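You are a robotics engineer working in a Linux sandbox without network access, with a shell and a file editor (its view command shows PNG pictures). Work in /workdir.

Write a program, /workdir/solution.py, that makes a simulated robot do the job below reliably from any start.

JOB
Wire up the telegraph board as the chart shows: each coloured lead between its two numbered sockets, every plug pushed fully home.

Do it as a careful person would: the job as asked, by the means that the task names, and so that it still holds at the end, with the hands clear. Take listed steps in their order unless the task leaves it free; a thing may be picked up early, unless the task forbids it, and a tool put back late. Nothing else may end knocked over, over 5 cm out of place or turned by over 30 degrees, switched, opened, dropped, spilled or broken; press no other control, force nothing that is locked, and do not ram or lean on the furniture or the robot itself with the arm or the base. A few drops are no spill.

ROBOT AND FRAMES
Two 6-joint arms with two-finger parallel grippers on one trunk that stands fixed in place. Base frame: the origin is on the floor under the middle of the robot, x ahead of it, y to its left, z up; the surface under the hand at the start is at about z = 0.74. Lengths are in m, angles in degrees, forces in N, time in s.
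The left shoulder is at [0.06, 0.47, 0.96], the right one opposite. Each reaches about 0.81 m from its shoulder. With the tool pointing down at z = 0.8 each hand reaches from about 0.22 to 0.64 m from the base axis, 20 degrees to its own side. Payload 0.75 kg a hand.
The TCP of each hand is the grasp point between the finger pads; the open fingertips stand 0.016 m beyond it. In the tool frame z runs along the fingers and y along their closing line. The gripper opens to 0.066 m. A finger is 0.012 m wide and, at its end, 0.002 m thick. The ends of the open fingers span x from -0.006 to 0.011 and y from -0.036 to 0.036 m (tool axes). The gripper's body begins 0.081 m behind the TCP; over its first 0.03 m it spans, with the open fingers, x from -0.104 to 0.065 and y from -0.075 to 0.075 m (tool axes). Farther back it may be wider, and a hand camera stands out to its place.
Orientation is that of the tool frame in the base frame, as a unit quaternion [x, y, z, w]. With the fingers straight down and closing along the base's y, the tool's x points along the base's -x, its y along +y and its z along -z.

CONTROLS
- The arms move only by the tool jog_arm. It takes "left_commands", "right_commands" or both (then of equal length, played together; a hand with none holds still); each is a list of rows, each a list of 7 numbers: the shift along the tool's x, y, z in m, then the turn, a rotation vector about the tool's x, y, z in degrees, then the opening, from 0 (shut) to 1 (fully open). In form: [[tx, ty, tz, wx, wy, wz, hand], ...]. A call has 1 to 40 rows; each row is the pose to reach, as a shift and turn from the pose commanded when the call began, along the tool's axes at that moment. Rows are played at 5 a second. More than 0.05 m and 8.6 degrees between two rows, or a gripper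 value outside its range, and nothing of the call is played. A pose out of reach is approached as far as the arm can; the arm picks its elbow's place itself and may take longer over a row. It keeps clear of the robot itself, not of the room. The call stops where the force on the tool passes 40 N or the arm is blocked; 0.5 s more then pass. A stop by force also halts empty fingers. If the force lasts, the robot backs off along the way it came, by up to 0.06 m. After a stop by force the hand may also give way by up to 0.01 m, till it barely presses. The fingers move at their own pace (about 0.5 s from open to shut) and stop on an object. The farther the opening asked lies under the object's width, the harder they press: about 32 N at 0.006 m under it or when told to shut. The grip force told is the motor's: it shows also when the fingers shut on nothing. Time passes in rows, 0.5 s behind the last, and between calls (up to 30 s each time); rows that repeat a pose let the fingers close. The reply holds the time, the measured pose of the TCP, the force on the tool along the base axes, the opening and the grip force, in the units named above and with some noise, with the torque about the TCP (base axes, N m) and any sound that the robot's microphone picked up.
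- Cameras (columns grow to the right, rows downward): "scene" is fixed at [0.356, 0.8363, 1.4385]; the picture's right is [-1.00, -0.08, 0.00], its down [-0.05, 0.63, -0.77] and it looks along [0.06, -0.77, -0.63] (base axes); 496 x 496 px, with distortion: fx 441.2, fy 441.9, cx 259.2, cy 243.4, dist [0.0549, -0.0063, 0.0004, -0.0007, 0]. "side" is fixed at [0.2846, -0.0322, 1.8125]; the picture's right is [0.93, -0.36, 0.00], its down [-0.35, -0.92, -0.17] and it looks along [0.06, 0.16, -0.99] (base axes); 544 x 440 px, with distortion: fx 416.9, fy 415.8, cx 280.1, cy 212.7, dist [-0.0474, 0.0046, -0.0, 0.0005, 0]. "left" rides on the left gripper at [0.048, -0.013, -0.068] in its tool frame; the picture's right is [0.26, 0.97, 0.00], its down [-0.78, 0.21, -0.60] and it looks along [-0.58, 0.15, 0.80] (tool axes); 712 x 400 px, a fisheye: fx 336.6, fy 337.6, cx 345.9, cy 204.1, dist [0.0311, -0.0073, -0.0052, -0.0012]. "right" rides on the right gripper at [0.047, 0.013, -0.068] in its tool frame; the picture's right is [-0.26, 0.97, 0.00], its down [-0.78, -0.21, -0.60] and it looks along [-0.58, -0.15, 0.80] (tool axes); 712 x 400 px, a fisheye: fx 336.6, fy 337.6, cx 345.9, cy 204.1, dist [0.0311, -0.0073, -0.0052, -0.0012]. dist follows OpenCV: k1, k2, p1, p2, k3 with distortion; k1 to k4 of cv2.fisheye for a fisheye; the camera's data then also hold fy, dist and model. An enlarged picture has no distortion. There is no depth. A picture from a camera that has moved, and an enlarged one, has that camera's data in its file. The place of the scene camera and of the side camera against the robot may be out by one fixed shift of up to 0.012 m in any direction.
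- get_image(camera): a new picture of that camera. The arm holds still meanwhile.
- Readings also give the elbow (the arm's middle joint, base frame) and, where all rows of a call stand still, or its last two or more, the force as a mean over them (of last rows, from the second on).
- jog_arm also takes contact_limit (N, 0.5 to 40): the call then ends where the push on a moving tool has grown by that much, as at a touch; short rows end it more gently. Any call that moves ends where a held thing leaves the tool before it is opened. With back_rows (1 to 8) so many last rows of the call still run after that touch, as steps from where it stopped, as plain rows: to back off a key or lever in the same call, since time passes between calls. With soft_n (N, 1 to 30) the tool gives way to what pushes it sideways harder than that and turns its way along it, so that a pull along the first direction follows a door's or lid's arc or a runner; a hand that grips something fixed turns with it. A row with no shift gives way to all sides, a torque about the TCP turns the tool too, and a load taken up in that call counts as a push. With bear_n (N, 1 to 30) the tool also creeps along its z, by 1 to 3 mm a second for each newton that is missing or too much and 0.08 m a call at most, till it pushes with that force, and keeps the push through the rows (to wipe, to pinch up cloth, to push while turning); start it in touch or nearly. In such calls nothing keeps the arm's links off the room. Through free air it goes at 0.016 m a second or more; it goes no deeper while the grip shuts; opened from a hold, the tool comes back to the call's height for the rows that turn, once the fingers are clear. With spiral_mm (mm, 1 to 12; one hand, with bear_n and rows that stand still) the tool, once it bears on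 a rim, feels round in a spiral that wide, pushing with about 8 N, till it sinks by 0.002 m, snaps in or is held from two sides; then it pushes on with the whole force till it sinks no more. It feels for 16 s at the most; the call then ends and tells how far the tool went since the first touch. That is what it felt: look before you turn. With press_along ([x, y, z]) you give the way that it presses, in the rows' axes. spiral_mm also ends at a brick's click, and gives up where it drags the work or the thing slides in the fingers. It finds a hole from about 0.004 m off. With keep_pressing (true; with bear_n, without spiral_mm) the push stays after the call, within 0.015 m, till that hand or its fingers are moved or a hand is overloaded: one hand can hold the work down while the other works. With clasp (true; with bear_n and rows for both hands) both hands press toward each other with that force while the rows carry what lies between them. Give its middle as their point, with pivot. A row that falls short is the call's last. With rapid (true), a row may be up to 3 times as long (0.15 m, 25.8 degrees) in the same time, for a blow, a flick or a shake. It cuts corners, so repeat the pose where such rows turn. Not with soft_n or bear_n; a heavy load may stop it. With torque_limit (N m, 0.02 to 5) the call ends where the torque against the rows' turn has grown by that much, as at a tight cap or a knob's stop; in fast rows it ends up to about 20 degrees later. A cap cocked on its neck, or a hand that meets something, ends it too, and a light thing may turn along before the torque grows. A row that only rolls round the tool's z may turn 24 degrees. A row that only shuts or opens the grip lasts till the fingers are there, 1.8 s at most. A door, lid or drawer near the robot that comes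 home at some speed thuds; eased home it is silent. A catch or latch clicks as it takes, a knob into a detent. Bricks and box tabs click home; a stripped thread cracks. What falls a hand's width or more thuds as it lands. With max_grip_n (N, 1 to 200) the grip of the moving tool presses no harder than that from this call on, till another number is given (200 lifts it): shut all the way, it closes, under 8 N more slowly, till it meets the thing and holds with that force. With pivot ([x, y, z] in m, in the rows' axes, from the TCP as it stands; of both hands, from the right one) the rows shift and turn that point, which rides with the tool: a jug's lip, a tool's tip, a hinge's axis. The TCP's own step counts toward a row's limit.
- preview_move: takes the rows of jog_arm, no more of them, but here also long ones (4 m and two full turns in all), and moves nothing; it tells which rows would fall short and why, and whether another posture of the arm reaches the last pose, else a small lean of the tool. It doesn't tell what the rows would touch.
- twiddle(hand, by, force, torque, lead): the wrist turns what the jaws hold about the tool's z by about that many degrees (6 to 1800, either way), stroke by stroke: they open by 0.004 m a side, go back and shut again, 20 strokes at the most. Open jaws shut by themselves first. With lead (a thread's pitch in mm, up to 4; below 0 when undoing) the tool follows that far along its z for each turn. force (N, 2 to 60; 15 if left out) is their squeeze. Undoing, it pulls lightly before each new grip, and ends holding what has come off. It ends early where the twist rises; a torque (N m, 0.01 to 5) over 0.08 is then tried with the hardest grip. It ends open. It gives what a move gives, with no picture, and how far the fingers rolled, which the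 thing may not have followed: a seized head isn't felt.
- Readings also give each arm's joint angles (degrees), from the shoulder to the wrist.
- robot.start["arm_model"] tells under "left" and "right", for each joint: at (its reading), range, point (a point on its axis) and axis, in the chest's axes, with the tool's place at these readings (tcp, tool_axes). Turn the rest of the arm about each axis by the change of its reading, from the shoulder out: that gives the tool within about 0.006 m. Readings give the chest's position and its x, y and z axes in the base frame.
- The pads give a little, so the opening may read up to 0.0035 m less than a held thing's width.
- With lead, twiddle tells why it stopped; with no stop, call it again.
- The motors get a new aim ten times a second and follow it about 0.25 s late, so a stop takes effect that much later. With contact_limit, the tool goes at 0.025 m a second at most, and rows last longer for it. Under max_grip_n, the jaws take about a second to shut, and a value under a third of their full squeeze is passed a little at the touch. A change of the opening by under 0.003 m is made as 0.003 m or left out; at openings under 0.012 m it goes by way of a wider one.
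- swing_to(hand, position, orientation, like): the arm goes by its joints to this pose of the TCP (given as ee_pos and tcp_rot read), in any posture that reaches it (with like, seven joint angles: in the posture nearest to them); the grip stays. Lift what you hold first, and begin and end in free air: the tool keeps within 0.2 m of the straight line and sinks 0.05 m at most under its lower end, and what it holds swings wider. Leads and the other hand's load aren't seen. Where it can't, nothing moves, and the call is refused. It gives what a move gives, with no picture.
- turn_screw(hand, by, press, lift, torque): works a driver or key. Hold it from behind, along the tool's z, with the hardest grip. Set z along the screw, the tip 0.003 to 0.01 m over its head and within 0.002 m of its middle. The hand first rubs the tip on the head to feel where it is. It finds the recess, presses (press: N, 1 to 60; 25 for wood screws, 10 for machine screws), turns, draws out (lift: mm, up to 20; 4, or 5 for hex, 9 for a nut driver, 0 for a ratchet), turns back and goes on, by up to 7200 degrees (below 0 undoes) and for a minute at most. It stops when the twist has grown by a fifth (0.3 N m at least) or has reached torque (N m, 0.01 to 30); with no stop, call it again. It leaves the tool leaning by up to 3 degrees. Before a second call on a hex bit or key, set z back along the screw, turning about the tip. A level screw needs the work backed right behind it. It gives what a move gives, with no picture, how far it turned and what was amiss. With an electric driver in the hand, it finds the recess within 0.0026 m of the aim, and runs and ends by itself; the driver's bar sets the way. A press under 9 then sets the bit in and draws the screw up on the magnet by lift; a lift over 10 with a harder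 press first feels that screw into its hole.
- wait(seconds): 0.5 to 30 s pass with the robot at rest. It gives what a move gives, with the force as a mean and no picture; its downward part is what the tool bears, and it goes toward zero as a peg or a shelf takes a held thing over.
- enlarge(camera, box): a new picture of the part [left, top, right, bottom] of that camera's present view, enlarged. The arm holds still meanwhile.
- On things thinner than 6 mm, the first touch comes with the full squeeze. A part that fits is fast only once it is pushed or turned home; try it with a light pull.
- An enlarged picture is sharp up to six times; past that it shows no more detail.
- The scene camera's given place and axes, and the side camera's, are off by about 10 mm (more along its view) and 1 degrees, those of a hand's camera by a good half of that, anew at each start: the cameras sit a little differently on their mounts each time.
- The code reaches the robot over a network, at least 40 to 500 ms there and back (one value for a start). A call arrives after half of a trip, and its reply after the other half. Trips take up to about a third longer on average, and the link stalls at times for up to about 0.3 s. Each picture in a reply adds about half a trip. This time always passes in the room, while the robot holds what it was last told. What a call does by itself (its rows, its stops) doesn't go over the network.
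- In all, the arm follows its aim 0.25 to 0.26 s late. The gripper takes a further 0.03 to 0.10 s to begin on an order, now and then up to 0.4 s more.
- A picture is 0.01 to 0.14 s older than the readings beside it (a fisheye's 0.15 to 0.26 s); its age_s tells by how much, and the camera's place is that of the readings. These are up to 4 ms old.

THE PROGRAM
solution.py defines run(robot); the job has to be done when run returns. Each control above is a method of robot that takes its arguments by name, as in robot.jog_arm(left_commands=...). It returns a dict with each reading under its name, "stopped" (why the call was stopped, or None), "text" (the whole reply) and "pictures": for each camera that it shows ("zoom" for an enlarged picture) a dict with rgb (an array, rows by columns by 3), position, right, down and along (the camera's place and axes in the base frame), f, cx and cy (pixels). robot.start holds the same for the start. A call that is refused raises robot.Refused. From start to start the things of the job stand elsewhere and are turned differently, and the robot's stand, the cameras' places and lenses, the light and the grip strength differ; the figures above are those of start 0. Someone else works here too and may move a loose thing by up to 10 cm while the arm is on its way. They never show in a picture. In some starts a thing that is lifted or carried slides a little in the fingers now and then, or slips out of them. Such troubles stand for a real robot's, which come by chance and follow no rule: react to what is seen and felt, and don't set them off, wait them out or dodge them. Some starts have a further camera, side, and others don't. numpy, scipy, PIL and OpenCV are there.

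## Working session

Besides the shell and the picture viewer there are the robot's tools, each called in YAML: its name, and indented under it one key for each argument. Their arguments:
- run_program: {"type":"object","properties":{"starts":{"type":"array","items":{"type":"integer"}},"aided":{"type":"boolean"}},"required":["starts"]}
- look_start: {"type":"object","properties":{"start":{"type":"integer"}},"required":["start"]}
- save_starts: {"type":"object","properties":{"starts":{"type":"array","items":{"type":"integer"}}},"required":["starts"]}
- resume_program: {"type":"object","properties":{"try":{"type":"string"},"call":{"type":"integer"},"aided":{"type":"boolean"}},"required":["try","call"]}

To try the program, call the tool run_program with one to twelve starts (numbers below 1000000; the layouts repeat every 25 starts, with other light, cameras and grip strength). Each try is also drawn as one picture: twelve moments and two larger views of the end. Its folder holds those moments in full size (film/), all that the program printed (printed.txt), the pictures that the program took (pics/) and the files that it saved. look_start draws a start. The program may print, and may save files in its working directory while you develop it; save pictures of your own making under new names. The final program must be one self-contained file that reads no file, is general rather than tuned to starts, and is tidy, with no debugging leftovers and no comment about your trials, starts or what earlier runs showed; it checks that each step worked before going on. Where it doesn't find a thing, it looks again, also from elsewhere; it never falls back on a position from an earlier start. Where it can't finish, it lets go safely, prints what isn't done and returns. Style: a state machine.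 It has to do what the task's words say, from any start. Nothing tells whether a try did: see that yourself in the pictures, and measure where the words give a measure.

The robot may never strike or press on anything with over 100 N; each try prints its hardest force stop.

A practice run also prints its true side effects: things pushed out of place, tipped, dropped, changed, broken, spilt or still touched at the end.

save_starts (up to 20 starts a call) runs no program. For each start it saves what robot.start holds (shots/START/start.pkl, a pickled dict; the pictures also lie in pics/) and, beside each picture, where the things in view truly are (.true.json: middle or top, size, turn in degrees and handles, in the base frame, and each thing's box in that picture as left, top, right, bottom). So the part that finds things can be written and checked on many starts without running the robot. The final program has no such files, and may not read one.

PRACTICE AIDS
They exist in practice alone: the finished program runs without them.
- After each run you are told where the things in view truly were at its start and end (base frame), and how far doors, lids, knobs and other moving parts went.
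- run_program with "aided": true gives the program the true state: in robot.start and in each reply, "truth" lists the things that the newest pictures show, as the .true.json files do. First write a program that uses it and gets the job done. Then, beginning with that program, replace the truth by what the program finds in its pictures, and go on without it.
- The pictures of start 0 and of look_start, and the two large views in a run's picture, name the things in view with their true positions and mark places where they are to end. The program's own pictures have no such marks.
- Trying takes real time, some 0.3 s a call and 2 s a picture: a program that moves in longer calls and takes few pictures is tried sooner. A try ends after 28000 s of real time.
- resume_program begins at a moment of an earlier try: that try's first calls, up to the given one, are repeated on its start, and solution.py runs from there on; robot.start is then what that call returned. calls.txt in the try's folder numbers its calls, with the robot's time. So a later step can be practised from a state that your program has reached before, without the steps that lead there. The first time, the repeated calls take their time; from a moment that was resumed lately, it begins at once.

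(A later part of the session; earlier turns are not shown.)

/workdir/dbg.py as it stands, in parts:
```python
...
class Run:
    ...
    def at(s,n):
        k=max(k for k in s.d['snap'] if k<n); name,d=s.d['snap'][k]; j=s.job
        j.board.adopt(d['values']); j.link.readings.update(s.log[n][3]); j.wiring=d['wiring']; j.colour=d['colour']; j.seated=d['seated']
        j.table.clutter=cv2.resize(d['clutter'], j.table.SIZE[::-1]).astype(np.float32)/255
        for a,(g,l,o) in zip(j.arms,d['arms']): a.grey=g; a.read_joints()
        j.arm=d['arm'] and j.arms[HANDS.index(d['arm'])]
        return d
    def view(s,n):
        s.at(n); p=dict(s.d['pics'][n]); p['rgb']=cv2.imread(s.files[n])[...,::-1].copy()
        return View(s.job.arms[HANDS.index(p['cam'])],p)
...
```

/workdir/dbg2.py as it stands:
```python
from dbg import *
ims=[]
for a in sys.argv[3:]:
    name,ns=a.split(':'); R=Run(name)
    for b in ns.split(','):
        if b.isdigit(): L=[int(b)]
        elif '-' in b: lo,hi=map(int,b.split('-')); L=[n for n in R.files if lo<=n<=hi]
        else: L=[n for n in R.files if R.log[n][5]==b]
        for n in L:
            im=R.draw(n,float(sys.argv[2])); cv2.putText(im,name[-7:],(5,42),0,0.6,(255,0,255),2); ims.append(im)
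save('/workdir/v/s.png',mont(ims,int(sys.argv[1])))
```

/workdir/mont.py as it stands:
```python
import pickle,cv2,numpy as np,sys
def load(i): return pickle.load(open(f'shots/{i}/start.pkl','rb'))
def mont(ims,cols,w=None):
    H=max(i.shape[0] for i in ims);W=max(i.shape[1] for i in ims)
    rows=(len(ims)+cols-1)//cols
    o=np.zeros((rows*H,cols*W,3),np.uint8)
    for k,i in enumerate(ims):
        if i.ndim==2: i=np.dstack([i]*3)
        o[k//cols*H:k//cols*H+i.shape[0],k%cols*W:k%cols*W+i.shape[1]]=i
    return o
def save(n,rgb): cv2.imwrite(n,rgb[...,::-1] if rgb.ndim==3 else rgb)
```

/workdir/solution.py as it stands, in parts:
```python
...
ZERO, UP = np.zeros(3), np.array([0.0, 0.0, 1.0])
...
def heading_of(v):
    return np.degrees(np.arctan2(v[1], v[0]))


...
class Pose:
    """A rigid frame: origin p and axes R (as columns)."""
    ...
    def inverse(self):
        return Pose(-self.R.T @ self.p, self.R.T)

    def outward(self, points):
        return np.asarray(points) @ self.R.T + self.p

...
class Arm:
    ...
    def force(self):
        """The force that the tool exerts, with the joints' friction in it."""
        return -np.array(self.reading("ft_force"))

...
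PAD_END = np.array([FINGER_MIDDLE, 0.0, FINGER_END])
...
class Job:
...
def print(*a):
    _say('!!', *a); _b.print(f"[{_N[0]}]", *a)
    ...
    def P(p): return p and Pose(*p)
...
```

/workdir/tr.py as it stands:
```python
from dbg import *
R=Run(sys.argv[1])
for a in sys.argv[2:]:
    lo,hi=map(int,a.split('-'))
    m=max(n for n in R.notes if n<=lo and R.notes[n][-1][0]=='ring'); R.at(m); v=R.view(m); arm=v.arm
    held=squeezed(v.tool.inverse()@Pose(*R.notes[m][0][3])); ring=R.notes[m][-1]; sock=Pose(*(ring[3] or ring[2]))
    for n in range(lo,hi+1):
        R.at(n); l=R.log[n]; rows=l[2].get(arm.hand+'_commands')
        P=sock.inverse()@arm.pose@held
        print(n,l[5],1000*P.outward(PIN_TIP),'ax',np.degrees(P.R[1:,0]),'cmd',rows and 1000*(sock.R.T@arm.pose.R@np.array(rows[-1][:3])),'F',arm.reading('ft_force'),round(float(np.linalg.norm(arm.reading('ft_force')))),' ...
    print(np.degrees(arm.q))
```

View /workdir/v/s.png

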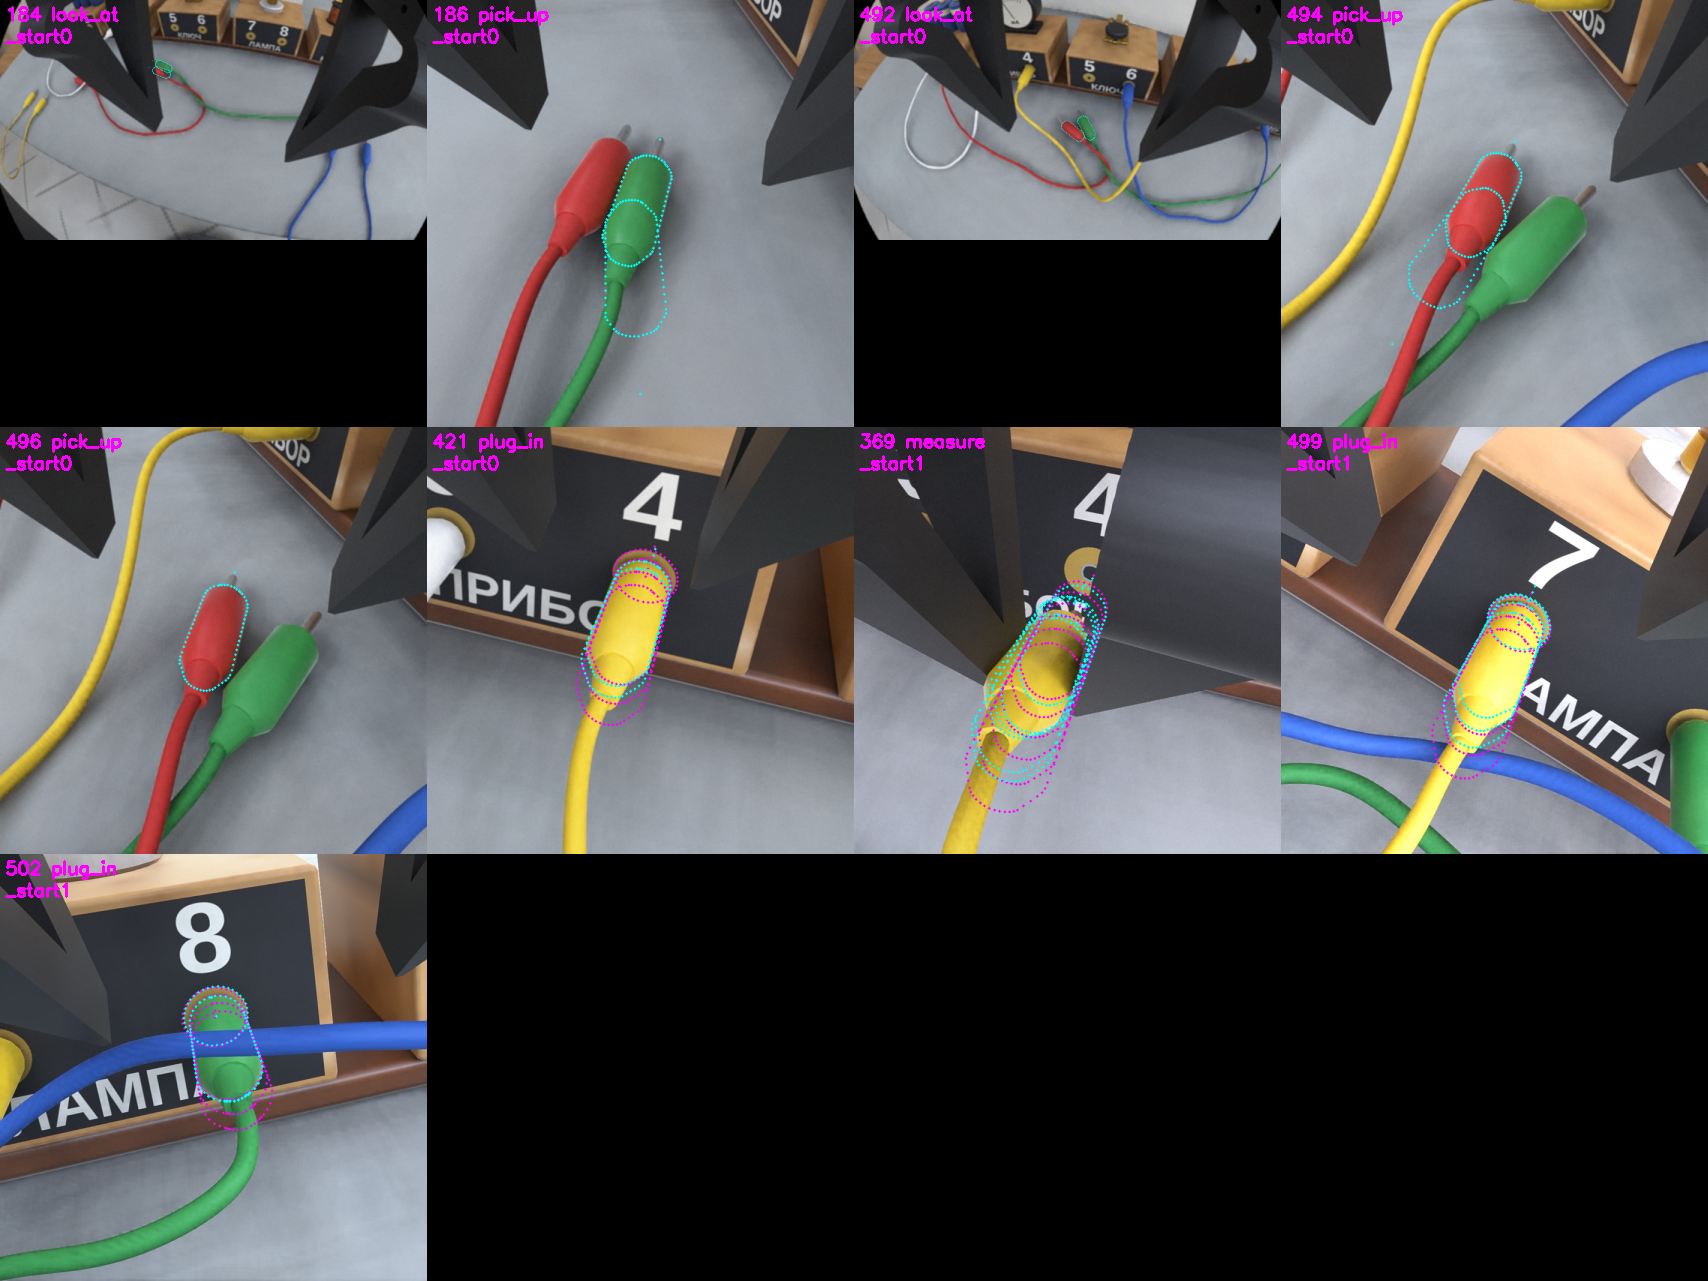

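```bash
cd /workdir; ls -l --time-style=full-iso runs/020_start*/out.txt runs/020_start*/film.png solution.py | awk '{print $7,$9}'; cat > t26.py <<'E'
from dbg import *
np.set_printoptions(precision=1,suppress=True,linewidth=190,floatmode='fixed',sign=' ')
R=Run(sys.argv[1])
for a in sys.argv[2:]:
    g=int(a); m=max(n for n in R.files if n<g); v=R.view(m); arm=v.arm
    notes=sorted(R.notes[m],key=lambda x:-x[4]); plug=Pose(*notes[0][3])
    for n in range(m,g+1):
        R.at(n); P=plug.inverse()@arm.pose; print(n,R.log[n][5],1000*P.outward(PAD_END),'yaw %.1f'%heading_of(np.cross(P.R[:,1],UP)),'q',np.degrees(arm.q),'F',arm.force.round(),arm.width)
E
python3 t26.py 020_start1 159 288; python3 tr.py 020_start5 377-394 | cut -c1-150;  python3 dbg2.py 4 0.6 020_start5:377,399,404,482,516,538 020_start2:292-294,473-476
```

```text
00:00:00.000000000 runs/020_start0/film.png
04:13:12.954621553 runs/020_start0/out.txt
00:00:00.000000000 runs/020_start1/film.png
04:10:37.446628536 runs/020_start1/out.txt
00:00:00.000000000 runs/020_start2/film.png
04:14:36.599201397 runs/020_start2/out.txt
00:00:00.000000000 runs/020_start5/film.png
04:19:22.734604946 runs/020_start5/out.txt
03:41:23.833227130 solution.py
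147 pick_up [-27.8  -1.2  27.4] yaw 0.1 q [ 62.7  52.8  60.8 -26.5  62.2  81.8] F [ 5.0  9.0 -3.0] 0.0501
148 move [-21.5  -0.2  16.5] yaw -0.0 q [ 62.0  53.5  61.7 -26.7  59.1  82.4] F [ 2.0  4.0 -2.0] 0.0279
149 nudge [-20.2  -1.3   8.7] yaw 0.1 q [ 61.8  54.3  61.8 -26.8  58.3  82.4] F [ 3.0  6.0 -2.0] 0.0279
150 nudge [-19.8  -1.0   6.5] yaw 0.1 q [ 61.8  54.7  61.4 -26.8  58.4  82.4] F [ 6.0  9.0 -3.0] 0.0279
151 nudge [-17.6  -0.8   6.8] yaw 0.1 q [ 61.6  54.8  61.2 -26.9  58.3  82.2] F [ 5.0 10.0 -2.0] 0.0279
152 nudge [-15.6  -1.4   1.7] yaw -0.0 q [ 61.4  55.6  60.6 -26.9  58.3  82.2] F [ 5.0  9.0 -4.0] 0.0279
153 nudge [-12.9   1.1  -2.9] yaw 0.0 q [ 61.2  56.7  59.2 -26.7  58.3  81.9] F [ 7.0 10.0 -4.0] 0.0281
154 nudge [-12.7   1.7  -2.9] yaw 0.0 q [ 61.2  56.9  59.0 -26.7  58.4  81.8] F [ 3.0  6.0 -4.0] 0.0283
155 nudge [-12.7   2.2  -3.0] yaw 0.2 q [ 61.2  56.8  59.2 -26.8  58.0  81.9] F [ 3.0  1.0 -7.0] 0.0283
156 nudge [-12.6   2.5  -3.0] yaw 0.5 q [ 61.4  56.8  59.4 -27.3  57.8  82.0] F [-1.0 -6.0 -8.0] 0.0285
157 nudge [-12.6   2.6  -3.0] yaw 0.6 q [ 61.4  56.6  59.8 -27.4  57.3  82.1] F [  1.0  -5.0 -10.0] 0.0285
158 relax [-12.7   2.5  -2.9] yaw 0.9 q [ 61.5  56.5  60.0 -27.9  57.3  82.2] F [-1.0 -5.0 -9.0] 0.0283
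159 set_fingers [-12.4   0.6  -3.0] yaw 0.8 q [ 61.4  56.4  60.2 -28.0  57.5  82.3] F [ 3.0  3.0 -8.0] 0.0118
280 pick_up [-30.8   5.5  31.3] yaw 0.7 q [ 63.7  51.3  65.0 -30.4  50.1  68.1] F [  5.0 -11.0  -2.0] 0.0497
281 move [-21.2   0.0  12.9] yaw 0.0 q [ 63.3  55.6  60.1 -30.1  50.7  66.4] F [  7.0 -12.0  -3.0] 0.0277
282 nudge [-20.6  -0.2   8.0] yaw 0.1 q [ 63.3  56.4  59.5 -30.0  50.6  66.4] F [  5.0 -11.0  -3.0] 0.0277
283 nudge [-17.3   1.7   3.3] yaw 0.2 q [ 62.9  57.2  58.9 -29.9  50.5  66.1] F [  5.0 -12.0  -3.0] 0.0277
284 nudge [-14.0  -1.1  -0.2] yaw -0.0 q [ 62.9  58.3  57.4 -30.1  50.5  65.9] F [  6.0 -12.0  -4.0] 0.0276
285 nudge [-13.1  -2.3  -0.7] yaw -0.2 q [ 62.8  58.6  56.8 -30.0  50.6  65.6] F [  7.0 -11.0  -8.0] 0.0276
286 nudge [-11.6  -3.1  -0.8] yaw -0.4 q [ 62.8  58.6  57.0 -30.1  49.9  65.7] F [  5.0 -10.0  -9.0] 0.0276
287 relax [-11.2  -3.5  -0.5] yaw -0.3 q [ 62.8  58.7  56.8 -30.2  50.0  65.9] F [ 1.0 -3.0 -4.0] 0.0276
288 set_fingers [-12.0  -4.5  -0.4] yaw -0.4 q [ 62.9  58.7  56.9 -30.2  49.9  65.9] F [ 2.0 -4.0 -5.0] 0.0118
377 measure [-22.2   1.4  -1.2] ax [-0.3 -1.8] cmd None F [3.9, 6.6, -1.2] 8 T [0.26, 0.15, 0.11] 0.0121 
378 nudge [-22.3  -6.    0.9] ax [-1.1 -0.4] cmd [ 5.6 -1.1  0.2] F [1.5, 8.9, 1.0] 9 T [0.15, 0.11, 0.16] 0.0121 
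379 nudge [-19.3  -8.    2.7] ax [-0.8 -0.1] cmd [ 5.8  2.9 -0.7] F [-6.7, 14.0, 1.1] 16 T [-0.08, -0.05, 0.05] 0.0121 
380 nudge [-14.7  -8.1   1.4] ax [-0.8 -0.1] cmd [ 5.9  3.  -1.2] F [-6.9, 13.2, 2.1] 15 T [0.08, -0.03, 0.0] 0.0121 
381 nudge [-10.7  -7.6   1.3] ax [-0.4  0.2] cmd [ 5.8  3.1 -0.7] F [-8.1, 13.5, 2.0] 16 T [0.01, -0.06, 0.06] 0.0121 
382 nudge [-7.4 -7.  -0.8] ax [-0.3  0.1] cmd [ 4.2  3.2 -0.6] F [-8.4, 11.9, 1.8] 15 T [-0.02, -0.1, -0.01] 0.0121 
383 nudge [-7.  -6.5 -0.8] ax [-0.6 -0.2] cmd [2.9 3.3 0.2] F [-6.6, 10.7, 1.3] 13 T [0.13, 0.01, 0.08] 0.0121 
384 nudge [-4.9 -5.9  0.6] ax [-0.2  0.1] cmd [2.8 3.1 0.2] F [-7.9, 10.3, 2.5] 13 T [-0.01, 0.02, 0.07] 0.0121 
385 nudge [-4.5 -5.4  0.7] ax [-0.3  0.2] cmd [ 0.5  3.2 -0.5] F [-7.5, 9.9, 1.9] 13 T [0.18, 0.11, 0.07] 0.0121 
386 nudge [-2.3 -4.7  1.1] ax [-0.4  0.4] cmd [ 0.5  3.2 -0.5] F [-3.2, 4.1, 1.6] 5 T [0.21, 0.13, 0.14] 0.0121 
387 nudge [-0.8 -4.4  1.3] ax [-0.4  0.7] cmd [ 0.5  3.  -0.8] F [0.3, 0.9, 1.3] 2 T [0.13, 0.15, 0.18] 0.0121 
388 nudge [ 0.2 -3.5  1. ] ax [-1.1  0.7] cmd [ 2.8  2.9 -1. ] F [-3.7, 4.2, 2.4] 6 T [0.25, 0.1, 0.09] 0.0121 
389 nudge [ 0.5 -3.  -1.3] ax [-1.3  0.6] cmd [ 2.9  2.3 -0.7] F [-6.5, 7.2, 2.6] 10 T [0.23, 0.14, 0.05] 0.0121 
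390 nudge [ 0.5 -3.3 -2.2] ax [-1.6  0.3] cmd [2.9 2.  0.7] F [-11.7, 8.5, 3.3] 15 T [-0.03, -0.06, -0.05] 0.0121 
391 nudge [ 0.5 -3.3 -2.5] ax [-0.5 -0.3] cmd [ 5.  -0.3  4.4] F [-17.8, 10.0, 1.8] 20 T [-0.09, -0.07, -0.07] 0.0121 
392 nudge [ 0.6 -3.3 -2.4] ax [ 0.2 -0.3] cmd [3.6 2.4 1.7] F [-18.1, 8.6, 1.8] 20 T [-0.17, 0.13, 0.05] 0.0121 
393 nudge [ 0.6 -3.4 -2.5] ax [ 0.2 -0.3] cmd [6.6 2.3 4.1] F [-19.4, 7.9, 2.4] 21 T [0.21, 0.46, 0.29] 0.0121 
394 relax [-1.8 -6.4 -3.1] ax [-0.5 -0.8] cmd [-26.6 -34.4  -0.6] F [-4.2, 9.2, -2.9] 11 T [-0.07, -0.14, -0.01] 0.0121 
[ 36.   37.1  93.4 -24.3  31.8  51.6]
```

View /workdir/v/s.png

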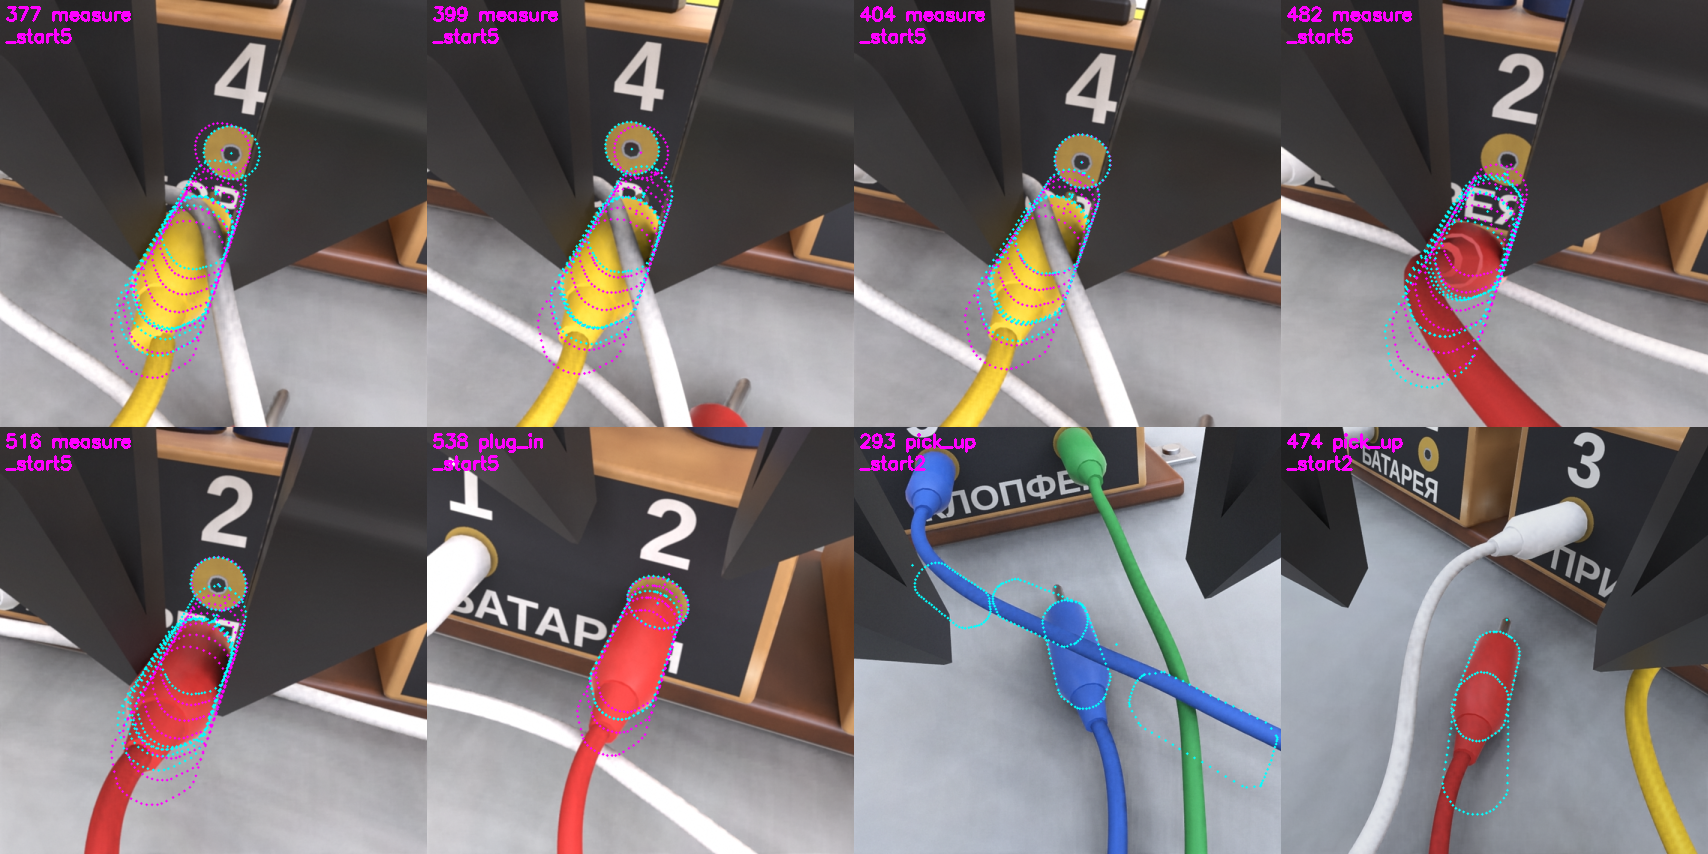

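```bash
cd /workdir && ls && wc -l src/* && cat mk.sh && cat src/a_core.py src/b_arm.py
```

```text
base.py
data.py
dbg.py
dbg2.py
e1.py
e2.py
e3.py
e4.py
kin0.py
mk.sh
mont.py
old
pics
plot.py
runs
sheet.py
shots
solution.py
src
st.py
start0
t1.py
t10.py
t11.py
t12.py
t13.py
t14.py
t15.py
t16.py
t17.py
t18.py
t19.py
t2.py
t20.py
t21.py
t22.py
t23.py
t24.py
t25.py
t26.py
t3.py
t4.py
t5.py
t6.py
t7.py
t8.py
t9.py
tr.py
v
vis0.py
  213 src/a_core.py
  222 src/b_arm.py
  183 src/c_board.py
  201 src/d_plug.py
   45 src/e_chart.py
  134 src/f_plan.py
  453 src/g_job.py
  106 src/z_dev.py
 1557 total
cd /workdir; (cat src/[a-w]_*.py; echo; echo "_DEV = dict($1)"; cat src/z_dev.py) > solution.py; python3 -c "import ast;ast.parse(open('solution.py').read())"
"""Wire up the telegraph board as its chart shows.

Both arms first calibrate themselves on the board's sockets. The chart is then read, and the
plugs are found, picked up, measured in the fingers and pushed home one by one. A plug that only
the other arm can reach is first laid down between the two. Every step is checked in a picture.

Lengths are in metres; angles are in degrees, except joint angles, which are in radians.
"""
import itertools
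from collections import Counter, namedtuple

import cv2
import numpy as np
from scipy import ndimage
from scipy.optimize import least_squares
from scipy.spatial import ConvexHull
from scipy.spatial.transform import Rotation

HANDS = ("left", "right")
ZERO, UP = np.zeros(3), np.array([0.0, 0.0, 1.0])
TABLE_Z = 0.74


class Trouble(Exception):
    """A step did not work out; the state machine decides what follows."""


# ---------------------------------------------------------------- geometry

def unit(v):
    v = np.asarray(v, float)
    return v / np.linalg.norm(v, axis=-1, keepdims=True)


def capped(v, length):
    return v * min(1.0, length / (np.linalg.norm(v) + 1e-12))


def ramp(value, low, high):
    """0 up to low, 1 from high on."""
    return np.clip((value - low) / (high - low), 0, 1)


def peak_offset(before, peak, after):
    """Where the top of the parabola through three neighbouring values lies."""
    return np.clip(0.5 * (before - after) / (before - 2 * peak + after - 1e-9), -0.5, 0.5)


def spin(vector):
    """Rotation matrix of a rotation vector in radians."""
    return cv2.Rodrigues(np.asarray(vector, float))[0]


def spin_of(matrix):
    return Rotation.from_matrix(matrix).as_rotvec()


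def about(axis, degrees):
    return spin(unit(axis) * np.radians(degrees))


def level(heading):
    """Horizontal unit vector with this heading."""
    return np.array([np.cos(np.radians(heading)), np.sin(np.radians(heading)), 0.0])


def heading_of(v):
    return np.degrees(np.arctan2(v[1], v[0]))


def angle_between(a, b):
    return np.degrees(np.arccos(np.clip(unit(a) @ unit(b), -1, 1)))


def turn_about(axis, a, b):
    """The turn about an axis, in radians, that takes a to b's side of it."""
    a, b = a - axis * (axis @ a), b - axis * (axis @ b)
    return np.arctan2(axis @ np.cross(a, b), a @ b)


def attitude(heading, tilt, lean=0.0):
    """Tool axes: fingers down, tipped forward by tilt, tipped to the left by lean, then turned."""
    down = np.diag([-1.0, 1.0, -1.0])
    return about(UP, heading) @ about([1, 0, 0], lean) @ about([0, 1, 0], -tilt) @ down


class Pose:
    """A rigid frame: origin p and axes R (as columns)."""

    def __init__(self, p, R):
        self.p, self.R = np.array(p, float), np.array(R, float)

    def __matmul__(self, other):
        return Pose(self.p + self.R @ other.p, self.R @ other.R)

    def inverse(self):
        return Pose(-self.R.T @ self.p, self.R.T)

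    def outward(self, points):
        return np.asarray(points) @ self.R.T + self.p

    def inward(self, points):
        return (np.asarray(points) - self.p) @ self.R

    def shifted(self, shift):
        return Pose(self.p + shift, self.R)

    def angle_to(self, other):
        return np.degrees(np.linalg.norm(spin_of(self.R.T @ other.R)))

    def toward(self, other, part):
        return Pose(self.p + part * (other.p - self.p),
                    self.R @ spin(part * spin_of(self.R.T @ other.R)))


# ---------------------------------------------------------------- the gripper's shape

# A finger in the tool's axes, with y counted outward from the face of its pad.
FULL_OPENING = 0.066
FINGER_MIDDLE, FINGER_END = 0.0037, 0.0158
FINGERTIP = np.array([(x, y, FINGER_END) for x in (-0.0016, 0.009) for y in (0, 0.002)])
FINGER_ROOT = np.array([(-0.0239, 0.0057, -0.0542), (-0.0239, 0.027, -0.0542),
                        (0.0207, 0.0057, -0.0434), (0.0207, 0.0248, -0.0434)])
KNUCKLE = np.array([(0.0172 + 0.0099 * np.cos(a), y, -0.0494 + 0.0099 * np.sin(a))
                    for a in np.radians(range(0, 360, 30)) for y in (0.0054, 0.0268)])
CARRIAGE = np.array(list(itertools.product((-0.0239, 0.0114), (0.0057, 0.04), (-0.051, -0.074))))
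FINGER_PARTS = (np.vstack([FINGERTIP, FINGER_ROOT]), KNUCKLE, CARRIAGE)
FINGER_EDGES = np.vstack([np.linspace(a, b, count + 2)[1:-1] for a, b, count in (
    ((-0.01386, 0.003, -0.0242), (-0.0016, 0, FINGER_END), 12),
    ((-0.0016, 0, FINGER_END), (0.00905, 0, FINGER_END), 6),
    ((0.00822, 0.0019, FINGER_END), (0.01482, 0.0134, -0.0142), 12))])
FINGER_HULL = np.vstack([*np.linspace(FINGERTIP, FINGER_ROOT, 7), KNUCKLE[::3], CARRIAGE])
BODY_HULL = np.array([*itertools.product((-0.104, -0.08, -0.06), (-0.025, 0.025), (-0.081, -0.12)),
                      *itertools.product((-0.035, 0, 0.035), (-0.075, 0.075), (-0.081, -0.11)),
                      *itertools.product((0.04, 0.07), (-0.035, 0.035), (-0.055, -0.1))])


def both_fingers(points, width):
    moved = points + [0, width / 2, 0]
    return np.vstack([moved, moved * [1, -1, 1]])


# ---------------------------------------------------------------- pictures

class Lens:
    """Projection of a fisheye picture or of an enlarged, undistorted one."""

    def __init__(self, data):
        self.k = np.array(data["dist"]) if data.get("model") == "fisheye" else None
        self.focal = np.array([data["f"], data.get("fy", data["f"])])
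        self.centre = np.array([data["cx"], data["cy"]]) - (0 if self.k is None else 0.5)
        self.size = np.array(data["rgb"].shape[1::-1])

    def project(self, points):
        if self.k is None:
            scale = 1 / np.maximum(points[..., 2], 1e-4)
        else:
            r = np.hypot(points[..., 0], points[..., 1]) + 1e-12
            angle = np.minimum(np.arctan2(r, points[..., 2]), 1.35)
            scale = angle * np.polyval([*self.k[::-1], 1], angle * angle) / r
        return points[..., :2] * scale[..., None] * self.focal + self.centre

    def shows(self, pixels, margin=2):
        inside = np.all((pixels >= margin) & (pixels <= self.size - 1 - margin), axis=-1)
        if self.k is not None:
            inside &= np.linalg.norm((pixels - self.centre) / self.focal, axis=-1) < 1.06
        return inside


def camera_pose(data):
    u, _, vt = np.linalg.svd(np.stack([data["right"], data["down"], data["along"]], 1))
    return Pose(data["position"], u @ vt)


class View:
    """A hand camera's picture, with the arm's state when it was taken."""

    def __init__(self, arm, data):
        self.arm, self.lens, self.rgb = arm, Lens(data), data["rgb"].astype(np.float32)
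        self.q = arm.solve(camera_pose(data) @ arm.nominal_mount.inverse(), arm.q)
        self.width = arm.width
        self.update()

    def update(self):
        """Take over the arm's present calibration."""
        self.tool = self.arm.forward(self.q + self.arm.offsets)
        self.camera = self.tool @ self.arm.mount

    def project(self, points):
        return self.lens.project(self.camera.inward(points))

    def sample(self, pixels):
        """Colours at a two-dimensional array of pixels."""
        pixels = pixels.astype(np.float32)
        return cv2.remap(self.rgb, pixels[..., 0], pixels[..., 1], cv2.INTER_LINEAR,
                         borderMode=cv2.BORDER_REPLICATE)

    def behind(self, corners, points, margin):
        """Whether a convex body covers these points, to within an angle in radians."""
        planes = ConvexHull(np.vstack([self.camera.p, corners]) - self.camera.p).equations
        normals = planes[np.abs(planes[:, 3]) < 1e-9, :3]
        return (unit(points - self.camera.p) @ normals.T < margin).all(-1)

    def shows(self, points, margin=0.01):
        """Whether these points are in the picture and not behind a finger."""
        seen = self.lens.shows(self.project(points), 4)
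        y = self.tool.inward(points)[..., 1]
        for side in (-1, 1):
            across_pad = (side * self.arm.mount.p[1] > self.width / 2) | (side * y > self.width / 2 + 0.0015)
            for part in FINGER_PARTS:
                corners = self.tool.outward((part + [0, self.width / 2, 0]) * [1, side, 1])
                seen &= ~(across_pad & self.behind(corners, points, margin))
        return seen


# ---------------------------------------------------------------- arms

class Link:
    """The connection to the robot, with the newest value of each reading."""

    def __init__(self, robot):
        self.robot, self.readings = robot, dict(robot.start)
        self.sounds = Counter()

    def call(self, name, **arguments):
        try:
            reply = getattr(self.robot, name)(**arguments)
        except self.robot.Refused as refusal:
            raise Trouble(f"{name} was refused: {refusal}")
        self.readings.update(reply)
        self.sounds.update(sound for sound in ("snap", "pop") if sound in (reply.get("heard") or ""))
        return reply


class Arm:
    """One arm. Poses are true ones: the readings corrected by the calibrated joint offsets."""

    JOINTS = [0, 1, 3, 4, 5, 6]
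    SLACK = np.radians([0.1, 0.6, 0.35, 0, 0, 0])  # half of each large joint's dead band
    STIFFNESS = np.array([120, 350, 300, 60, 135, 20])  # N m per radian

    def __init__(self, link, hand):
        self.link, self.hand = link, hand
        self.side = 1.0 if hand == "left" else -1.0
        start = link.robot.start
        model = start["arm_model"][hand]
        chest = Pose(start["chest position"], np.transpose(start["chest axes"]))
        self.axes = unit(np.array(model["axis"])[self.JOINTS]) @ chest.R.T
        self.points = chest.outward(np.array(model["point"])[self.JOINTS])
        self.rest = np.radians(model["at"])[self.JOINTS]
        self.limits = np.radians(model["range"])[self.JOINTS]
        u, _, vt = np.linalg.svd(np.transpose(model["tool_axes"]))
        self.rest_tool = chest @ Pose(model["tcp"], u @ vt)
        picture = start["pictures"][hand]
        self.nominal_mount = self.rest_tool.inverse() @ camera_pose(picture)
        self.lens = Lens(picture)
        self.grey = np.full(3, 140.0)  # the table's colour as this arm's camera shows it
        self.mount = self.nominal_mount
        self.offsets = np.zeros(6)
        self.q = self.rest.copy()
        self.lead = np.zeros(6)  # how far each joint's command is ahead of the joint
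        self.opening = min(1.0, self.width / FULL_OPENING)

    # kinematics

    def chain(self, q):
        """The tool's pose, and each joint's axis and a point on it."""
        frame, axes, points = Pose(np.zeros(3), np.eye(3)), [], []
        for axis, point, turn in zip(self.axes, self.points, q - self.rest):
            axes.append(frame.R @ axis)
            points.append(frame.outward(point))
            R = spin(axis * turn)
            frame = frame @ Pose(point - R @ point, R)
        return frame @ self.rest_tool, np.array(axes), np.array(points)

    def forward(self, q):
        return self.chain(q)[0]

    def jacobian(self, q):
        tool, axes, points = self.chain(q)
        return tool, np.vstack([np.cross(axes, tool.p - points).T, axes.T])

    def solve(self, pose, q):
        """Joint angles for a pose, from a nearby posture on."""
        for _ in range(40):
            tool, J = self.jacobian(q)
            miss = np.r_[pose.p - tool.p, spin_of(pose.R @ tool.R.T)]
            if np.abs(miss).max() < 1e-6:
                break
            step = np.linalg.solve(J.T @ J + 1e-6 * np.eye(6), J.T @ miss)
            q = q + step * min(1.0, 0.3 / np.abs(step).max())
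        return q

    def posture(self, pose):
        """Joint angles for a pose, elbow up and wrist bent down, and the reach left to spare."""
        shoulder, elbow, wrist = self.points[[1, 2, 4]]
        upper, fore = np.linalg.norm(elbow - shoulder), np.linalg.norm(wrist - elbow)

        def triangle(centre):
            v = centre - shoulder
            d = np.linalg.norm(v)
            bend, lift = np.arccos(np.clip([(d * d - upper ** 2 - fore ** 2) / (2 * upper * fore),
                                            (d * d + upper ** 2 - fore ** 2) / (2 * upper * d)], -1, 1))
            return v, bend, lift + np.arcsin(v[2] / d)

        v0, bend0, lift0 = triangle(wrist)
        v, bend, lift = triangle(pose.outward(self.rest_tool.inward(wrist)))
        turns = [turn_about(self.axes[0], v0, v), lift0 - lift, bend - bend0]
        R = spin(self.axes[0] * turns[0]) @ spin(self.axes[1] * turns[1]) @ spin(self.axes[2] * turns[2])
        z0, z = self.rest_tool.R[:, 2], R.T @ pose.R[:, 2]
        turns += [turn_about(self.axes[3], z0, z),
                  np.radians(angle_between(wrist - elbow, z) - angle_between(wrist - elbow, z0))]
        R = R @ spin(self.axes[3] * turns[3]) @ spin(self.axes[4] * turns[4])
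        turns.append(turn_about(self.axes[5], self.rest_tool.R[:, 0], R.T @ pose.R[:, 0]))
        distance = np.linalg.norm(v)
        return (self.rest + turns + np.pi) % (2 * np.pi) - np.pi, min(upper + fore - distance, distance - 0.2)

    def ease(self, pose):
        """How well the arm can take a pose: 1 with room on all sides, 0 at a limit, below 0 not at all."""
        q, spare = self.posture(pose)
        q = q - self.offsets
        room = np.degrees(np.minimum(q - self.limits[:, 0], self.limits[:, 1] - q)).min()
        return min(1.0, (spare - 0.008) / 0.04, (room - 6) / 10, (np.degrees(q[4]) - 10) / 12,
                   (115 - abs(np.degrees(q[3]))) / 20)

    # readings

    def reading(self, name):
        return self.link.readings[f"{self.hand}_{name}"]

    @property
    def width(self):
        return self.reading("width")

    @property
    def force(self):
        """The force that the tool exerts, with the joints' friction in it."""
        return -np.array(self.reading("ft_force"))

    @property
    def pose(self):
        return self.forward(self.q + self.offsets)

    def read_joints(self):
        read = Pose(self.reading("ee_pos"), Rotation.from_quat(self.reading("tcp_rot")).as_matrix())
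        self.q = self.solve(read, np.radians(self.reading("joint angles"))[self.JOINTS])

    def look(self):
        return View(self, self.link.call("get_image", camera=self.hand)["pictures"][self.hand])

    def look_closely(self, point, span):
        """An enlarged picture of about span metres around a point."""
        seen = (self.pose @ self.mount).inward(point)
        half = np.clip(0.5 * span / np.linalg.norm(seen) * self.lens.focal[0], 50, 190)
        middle = np.clip(self.lens.project(seen), half, self.lens.size - half)
        box = [int(v) for v in np.r_[middle - half, middle + half]]
        return View(self, self.link.call("enlarge", camera=self.hand, box=box)["pictures"]["zoom"])

    # motion

    def play(self, commands, pause=0):
        """Command these joint angles one after the other. Raises Trouble if the arm is stopped."""
        start = self.forward(self.q + self.lead)
        path = [start]
        for pose in map(self.forward, commands):
            count = int(max(np.linalg.norm(pose.p - path[-1].p) / 0.048, path[-1].angle_to(pose) / 8.2)) + 1
            path += [path[-1].toward(pose, (k + 1) / count) for k in range(count)]
        path = path[1:] + path[-1:] * pause
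        while path:
            part, path = path[:40], path[40:]
            rows = [[*map(float, start.inward(pose.p)),
                     *map(float, np.degrees(spin_of(start.R.T @ pose.R))), self.opening] for pose in part]
            reply = self.link.call("jog_arm", **{f"{self.hand}_commands": rows})
            self.read_joints()
            if reply["stopped"] or "out of reach" in reply["text"]:
                self.lead = np.zeros(6)
                raise Trouble(f"the {self.hand} arm did not get there: {reply['stopped'] or 'out of reach'}")
            start = part[-1]
        self.lead = commands[-1] - self.q

    def move(self, *poses, step=0.035, pause=0):
        """Go through these poses in free air, on straight lines where the wrist allows it."""
        q, here, lead, commands = self.q + self.offsets, self.pose, self.lead, []
        for pose in poses:
            if self.ease(pose) < -0.1:
                raise Trouble(f"a pose is out of the {self.hand} arm's reach")
            goal = self.posture(pose)[0]
            count = int(max(np.linalg.norm(pose.p - here.p) / step, here.angle_to(pose) / 6,
                            np.degrees(np.abs(goal - q).max()) / 9)) + 1
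            parts = np.arange(1, count + 1) / count
            path = [self.posture(here.toward(pose, part))[0] for part in parts]
            if (np.abs(np.diff([q] + path, axis=0)).max() > np.radians(16)
                    or min(p[4] for p in path) < np.radians(8)):
                parts = np.arange(1, 2 * count + 1) / (2 * count)
                path = [self.posture(Pose(here.toward(pose, part).p, self.forward(q + part * (goal - q)).R))[0]
                        for part in parts]
            for point in path:
                lead = np.clip(lead + 2 * (point - q), -self.SLACK, self.SLACK)
                commands.append(point - self.offsets + lead)
                q = point
            here = pose
        self.play(commands, pause)
        self.lead = lead

    def settle(self, pose, tolerance):
        """Make up for what the soft joints have left of a move."""
        for _ in range(3):
            if np.linalg.norm(pose.p - self.pose.p) > tolerance:
                self.play([self.posture(pose)[0] - self.offsets + self.lead], pause=1)

    def nudge(self, point, shift=ZERO, turn=ZERO, load=ZERO):
        """Shift a point that rides with the tool, turn the tool about it, and add to the force at it."""
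        q = self.q + self.offsets
        tool, J = self.jacobian(q)
        R = spin(turn) @ tool.R
        motion = self.solve(Pose(tool.outward(point) + shift - R @ point, R), q) - q
        strain = J.T @ np.r_[load, np.cross(tool.R @ point, load)] / self.STIFFNESS
        self.play([self.q + self.lead + motion + strain])

    def creep(self, point, goal, way, step, turn=ZERO):
        """One step along a way, steering a point that rides with the tool onto the line to a goal."""
        miss = goal - self.pose.outward(point)
        self.nudge(point, step * way + 0.65 * capped(miss - way * (way @ miss), 0.005), turn)

    def press(self, point, force, turn):
        """Bring the force at a point that rides with the tool nearer to this one."""
        self.nudge(point, turn=turn, load=0.85 * capped(force - self.force, 9))

    def relax(self):
        """Stop pressing on whatever the hand touches."""
        self.play([self.q + np.clip(self.lead, -self.SLACK, self.SLACK)])

    def set_fingers(self, width):
        self.opening = width / FULL_OPENING
        self.play([self.q + self.lead], pause=2)
```

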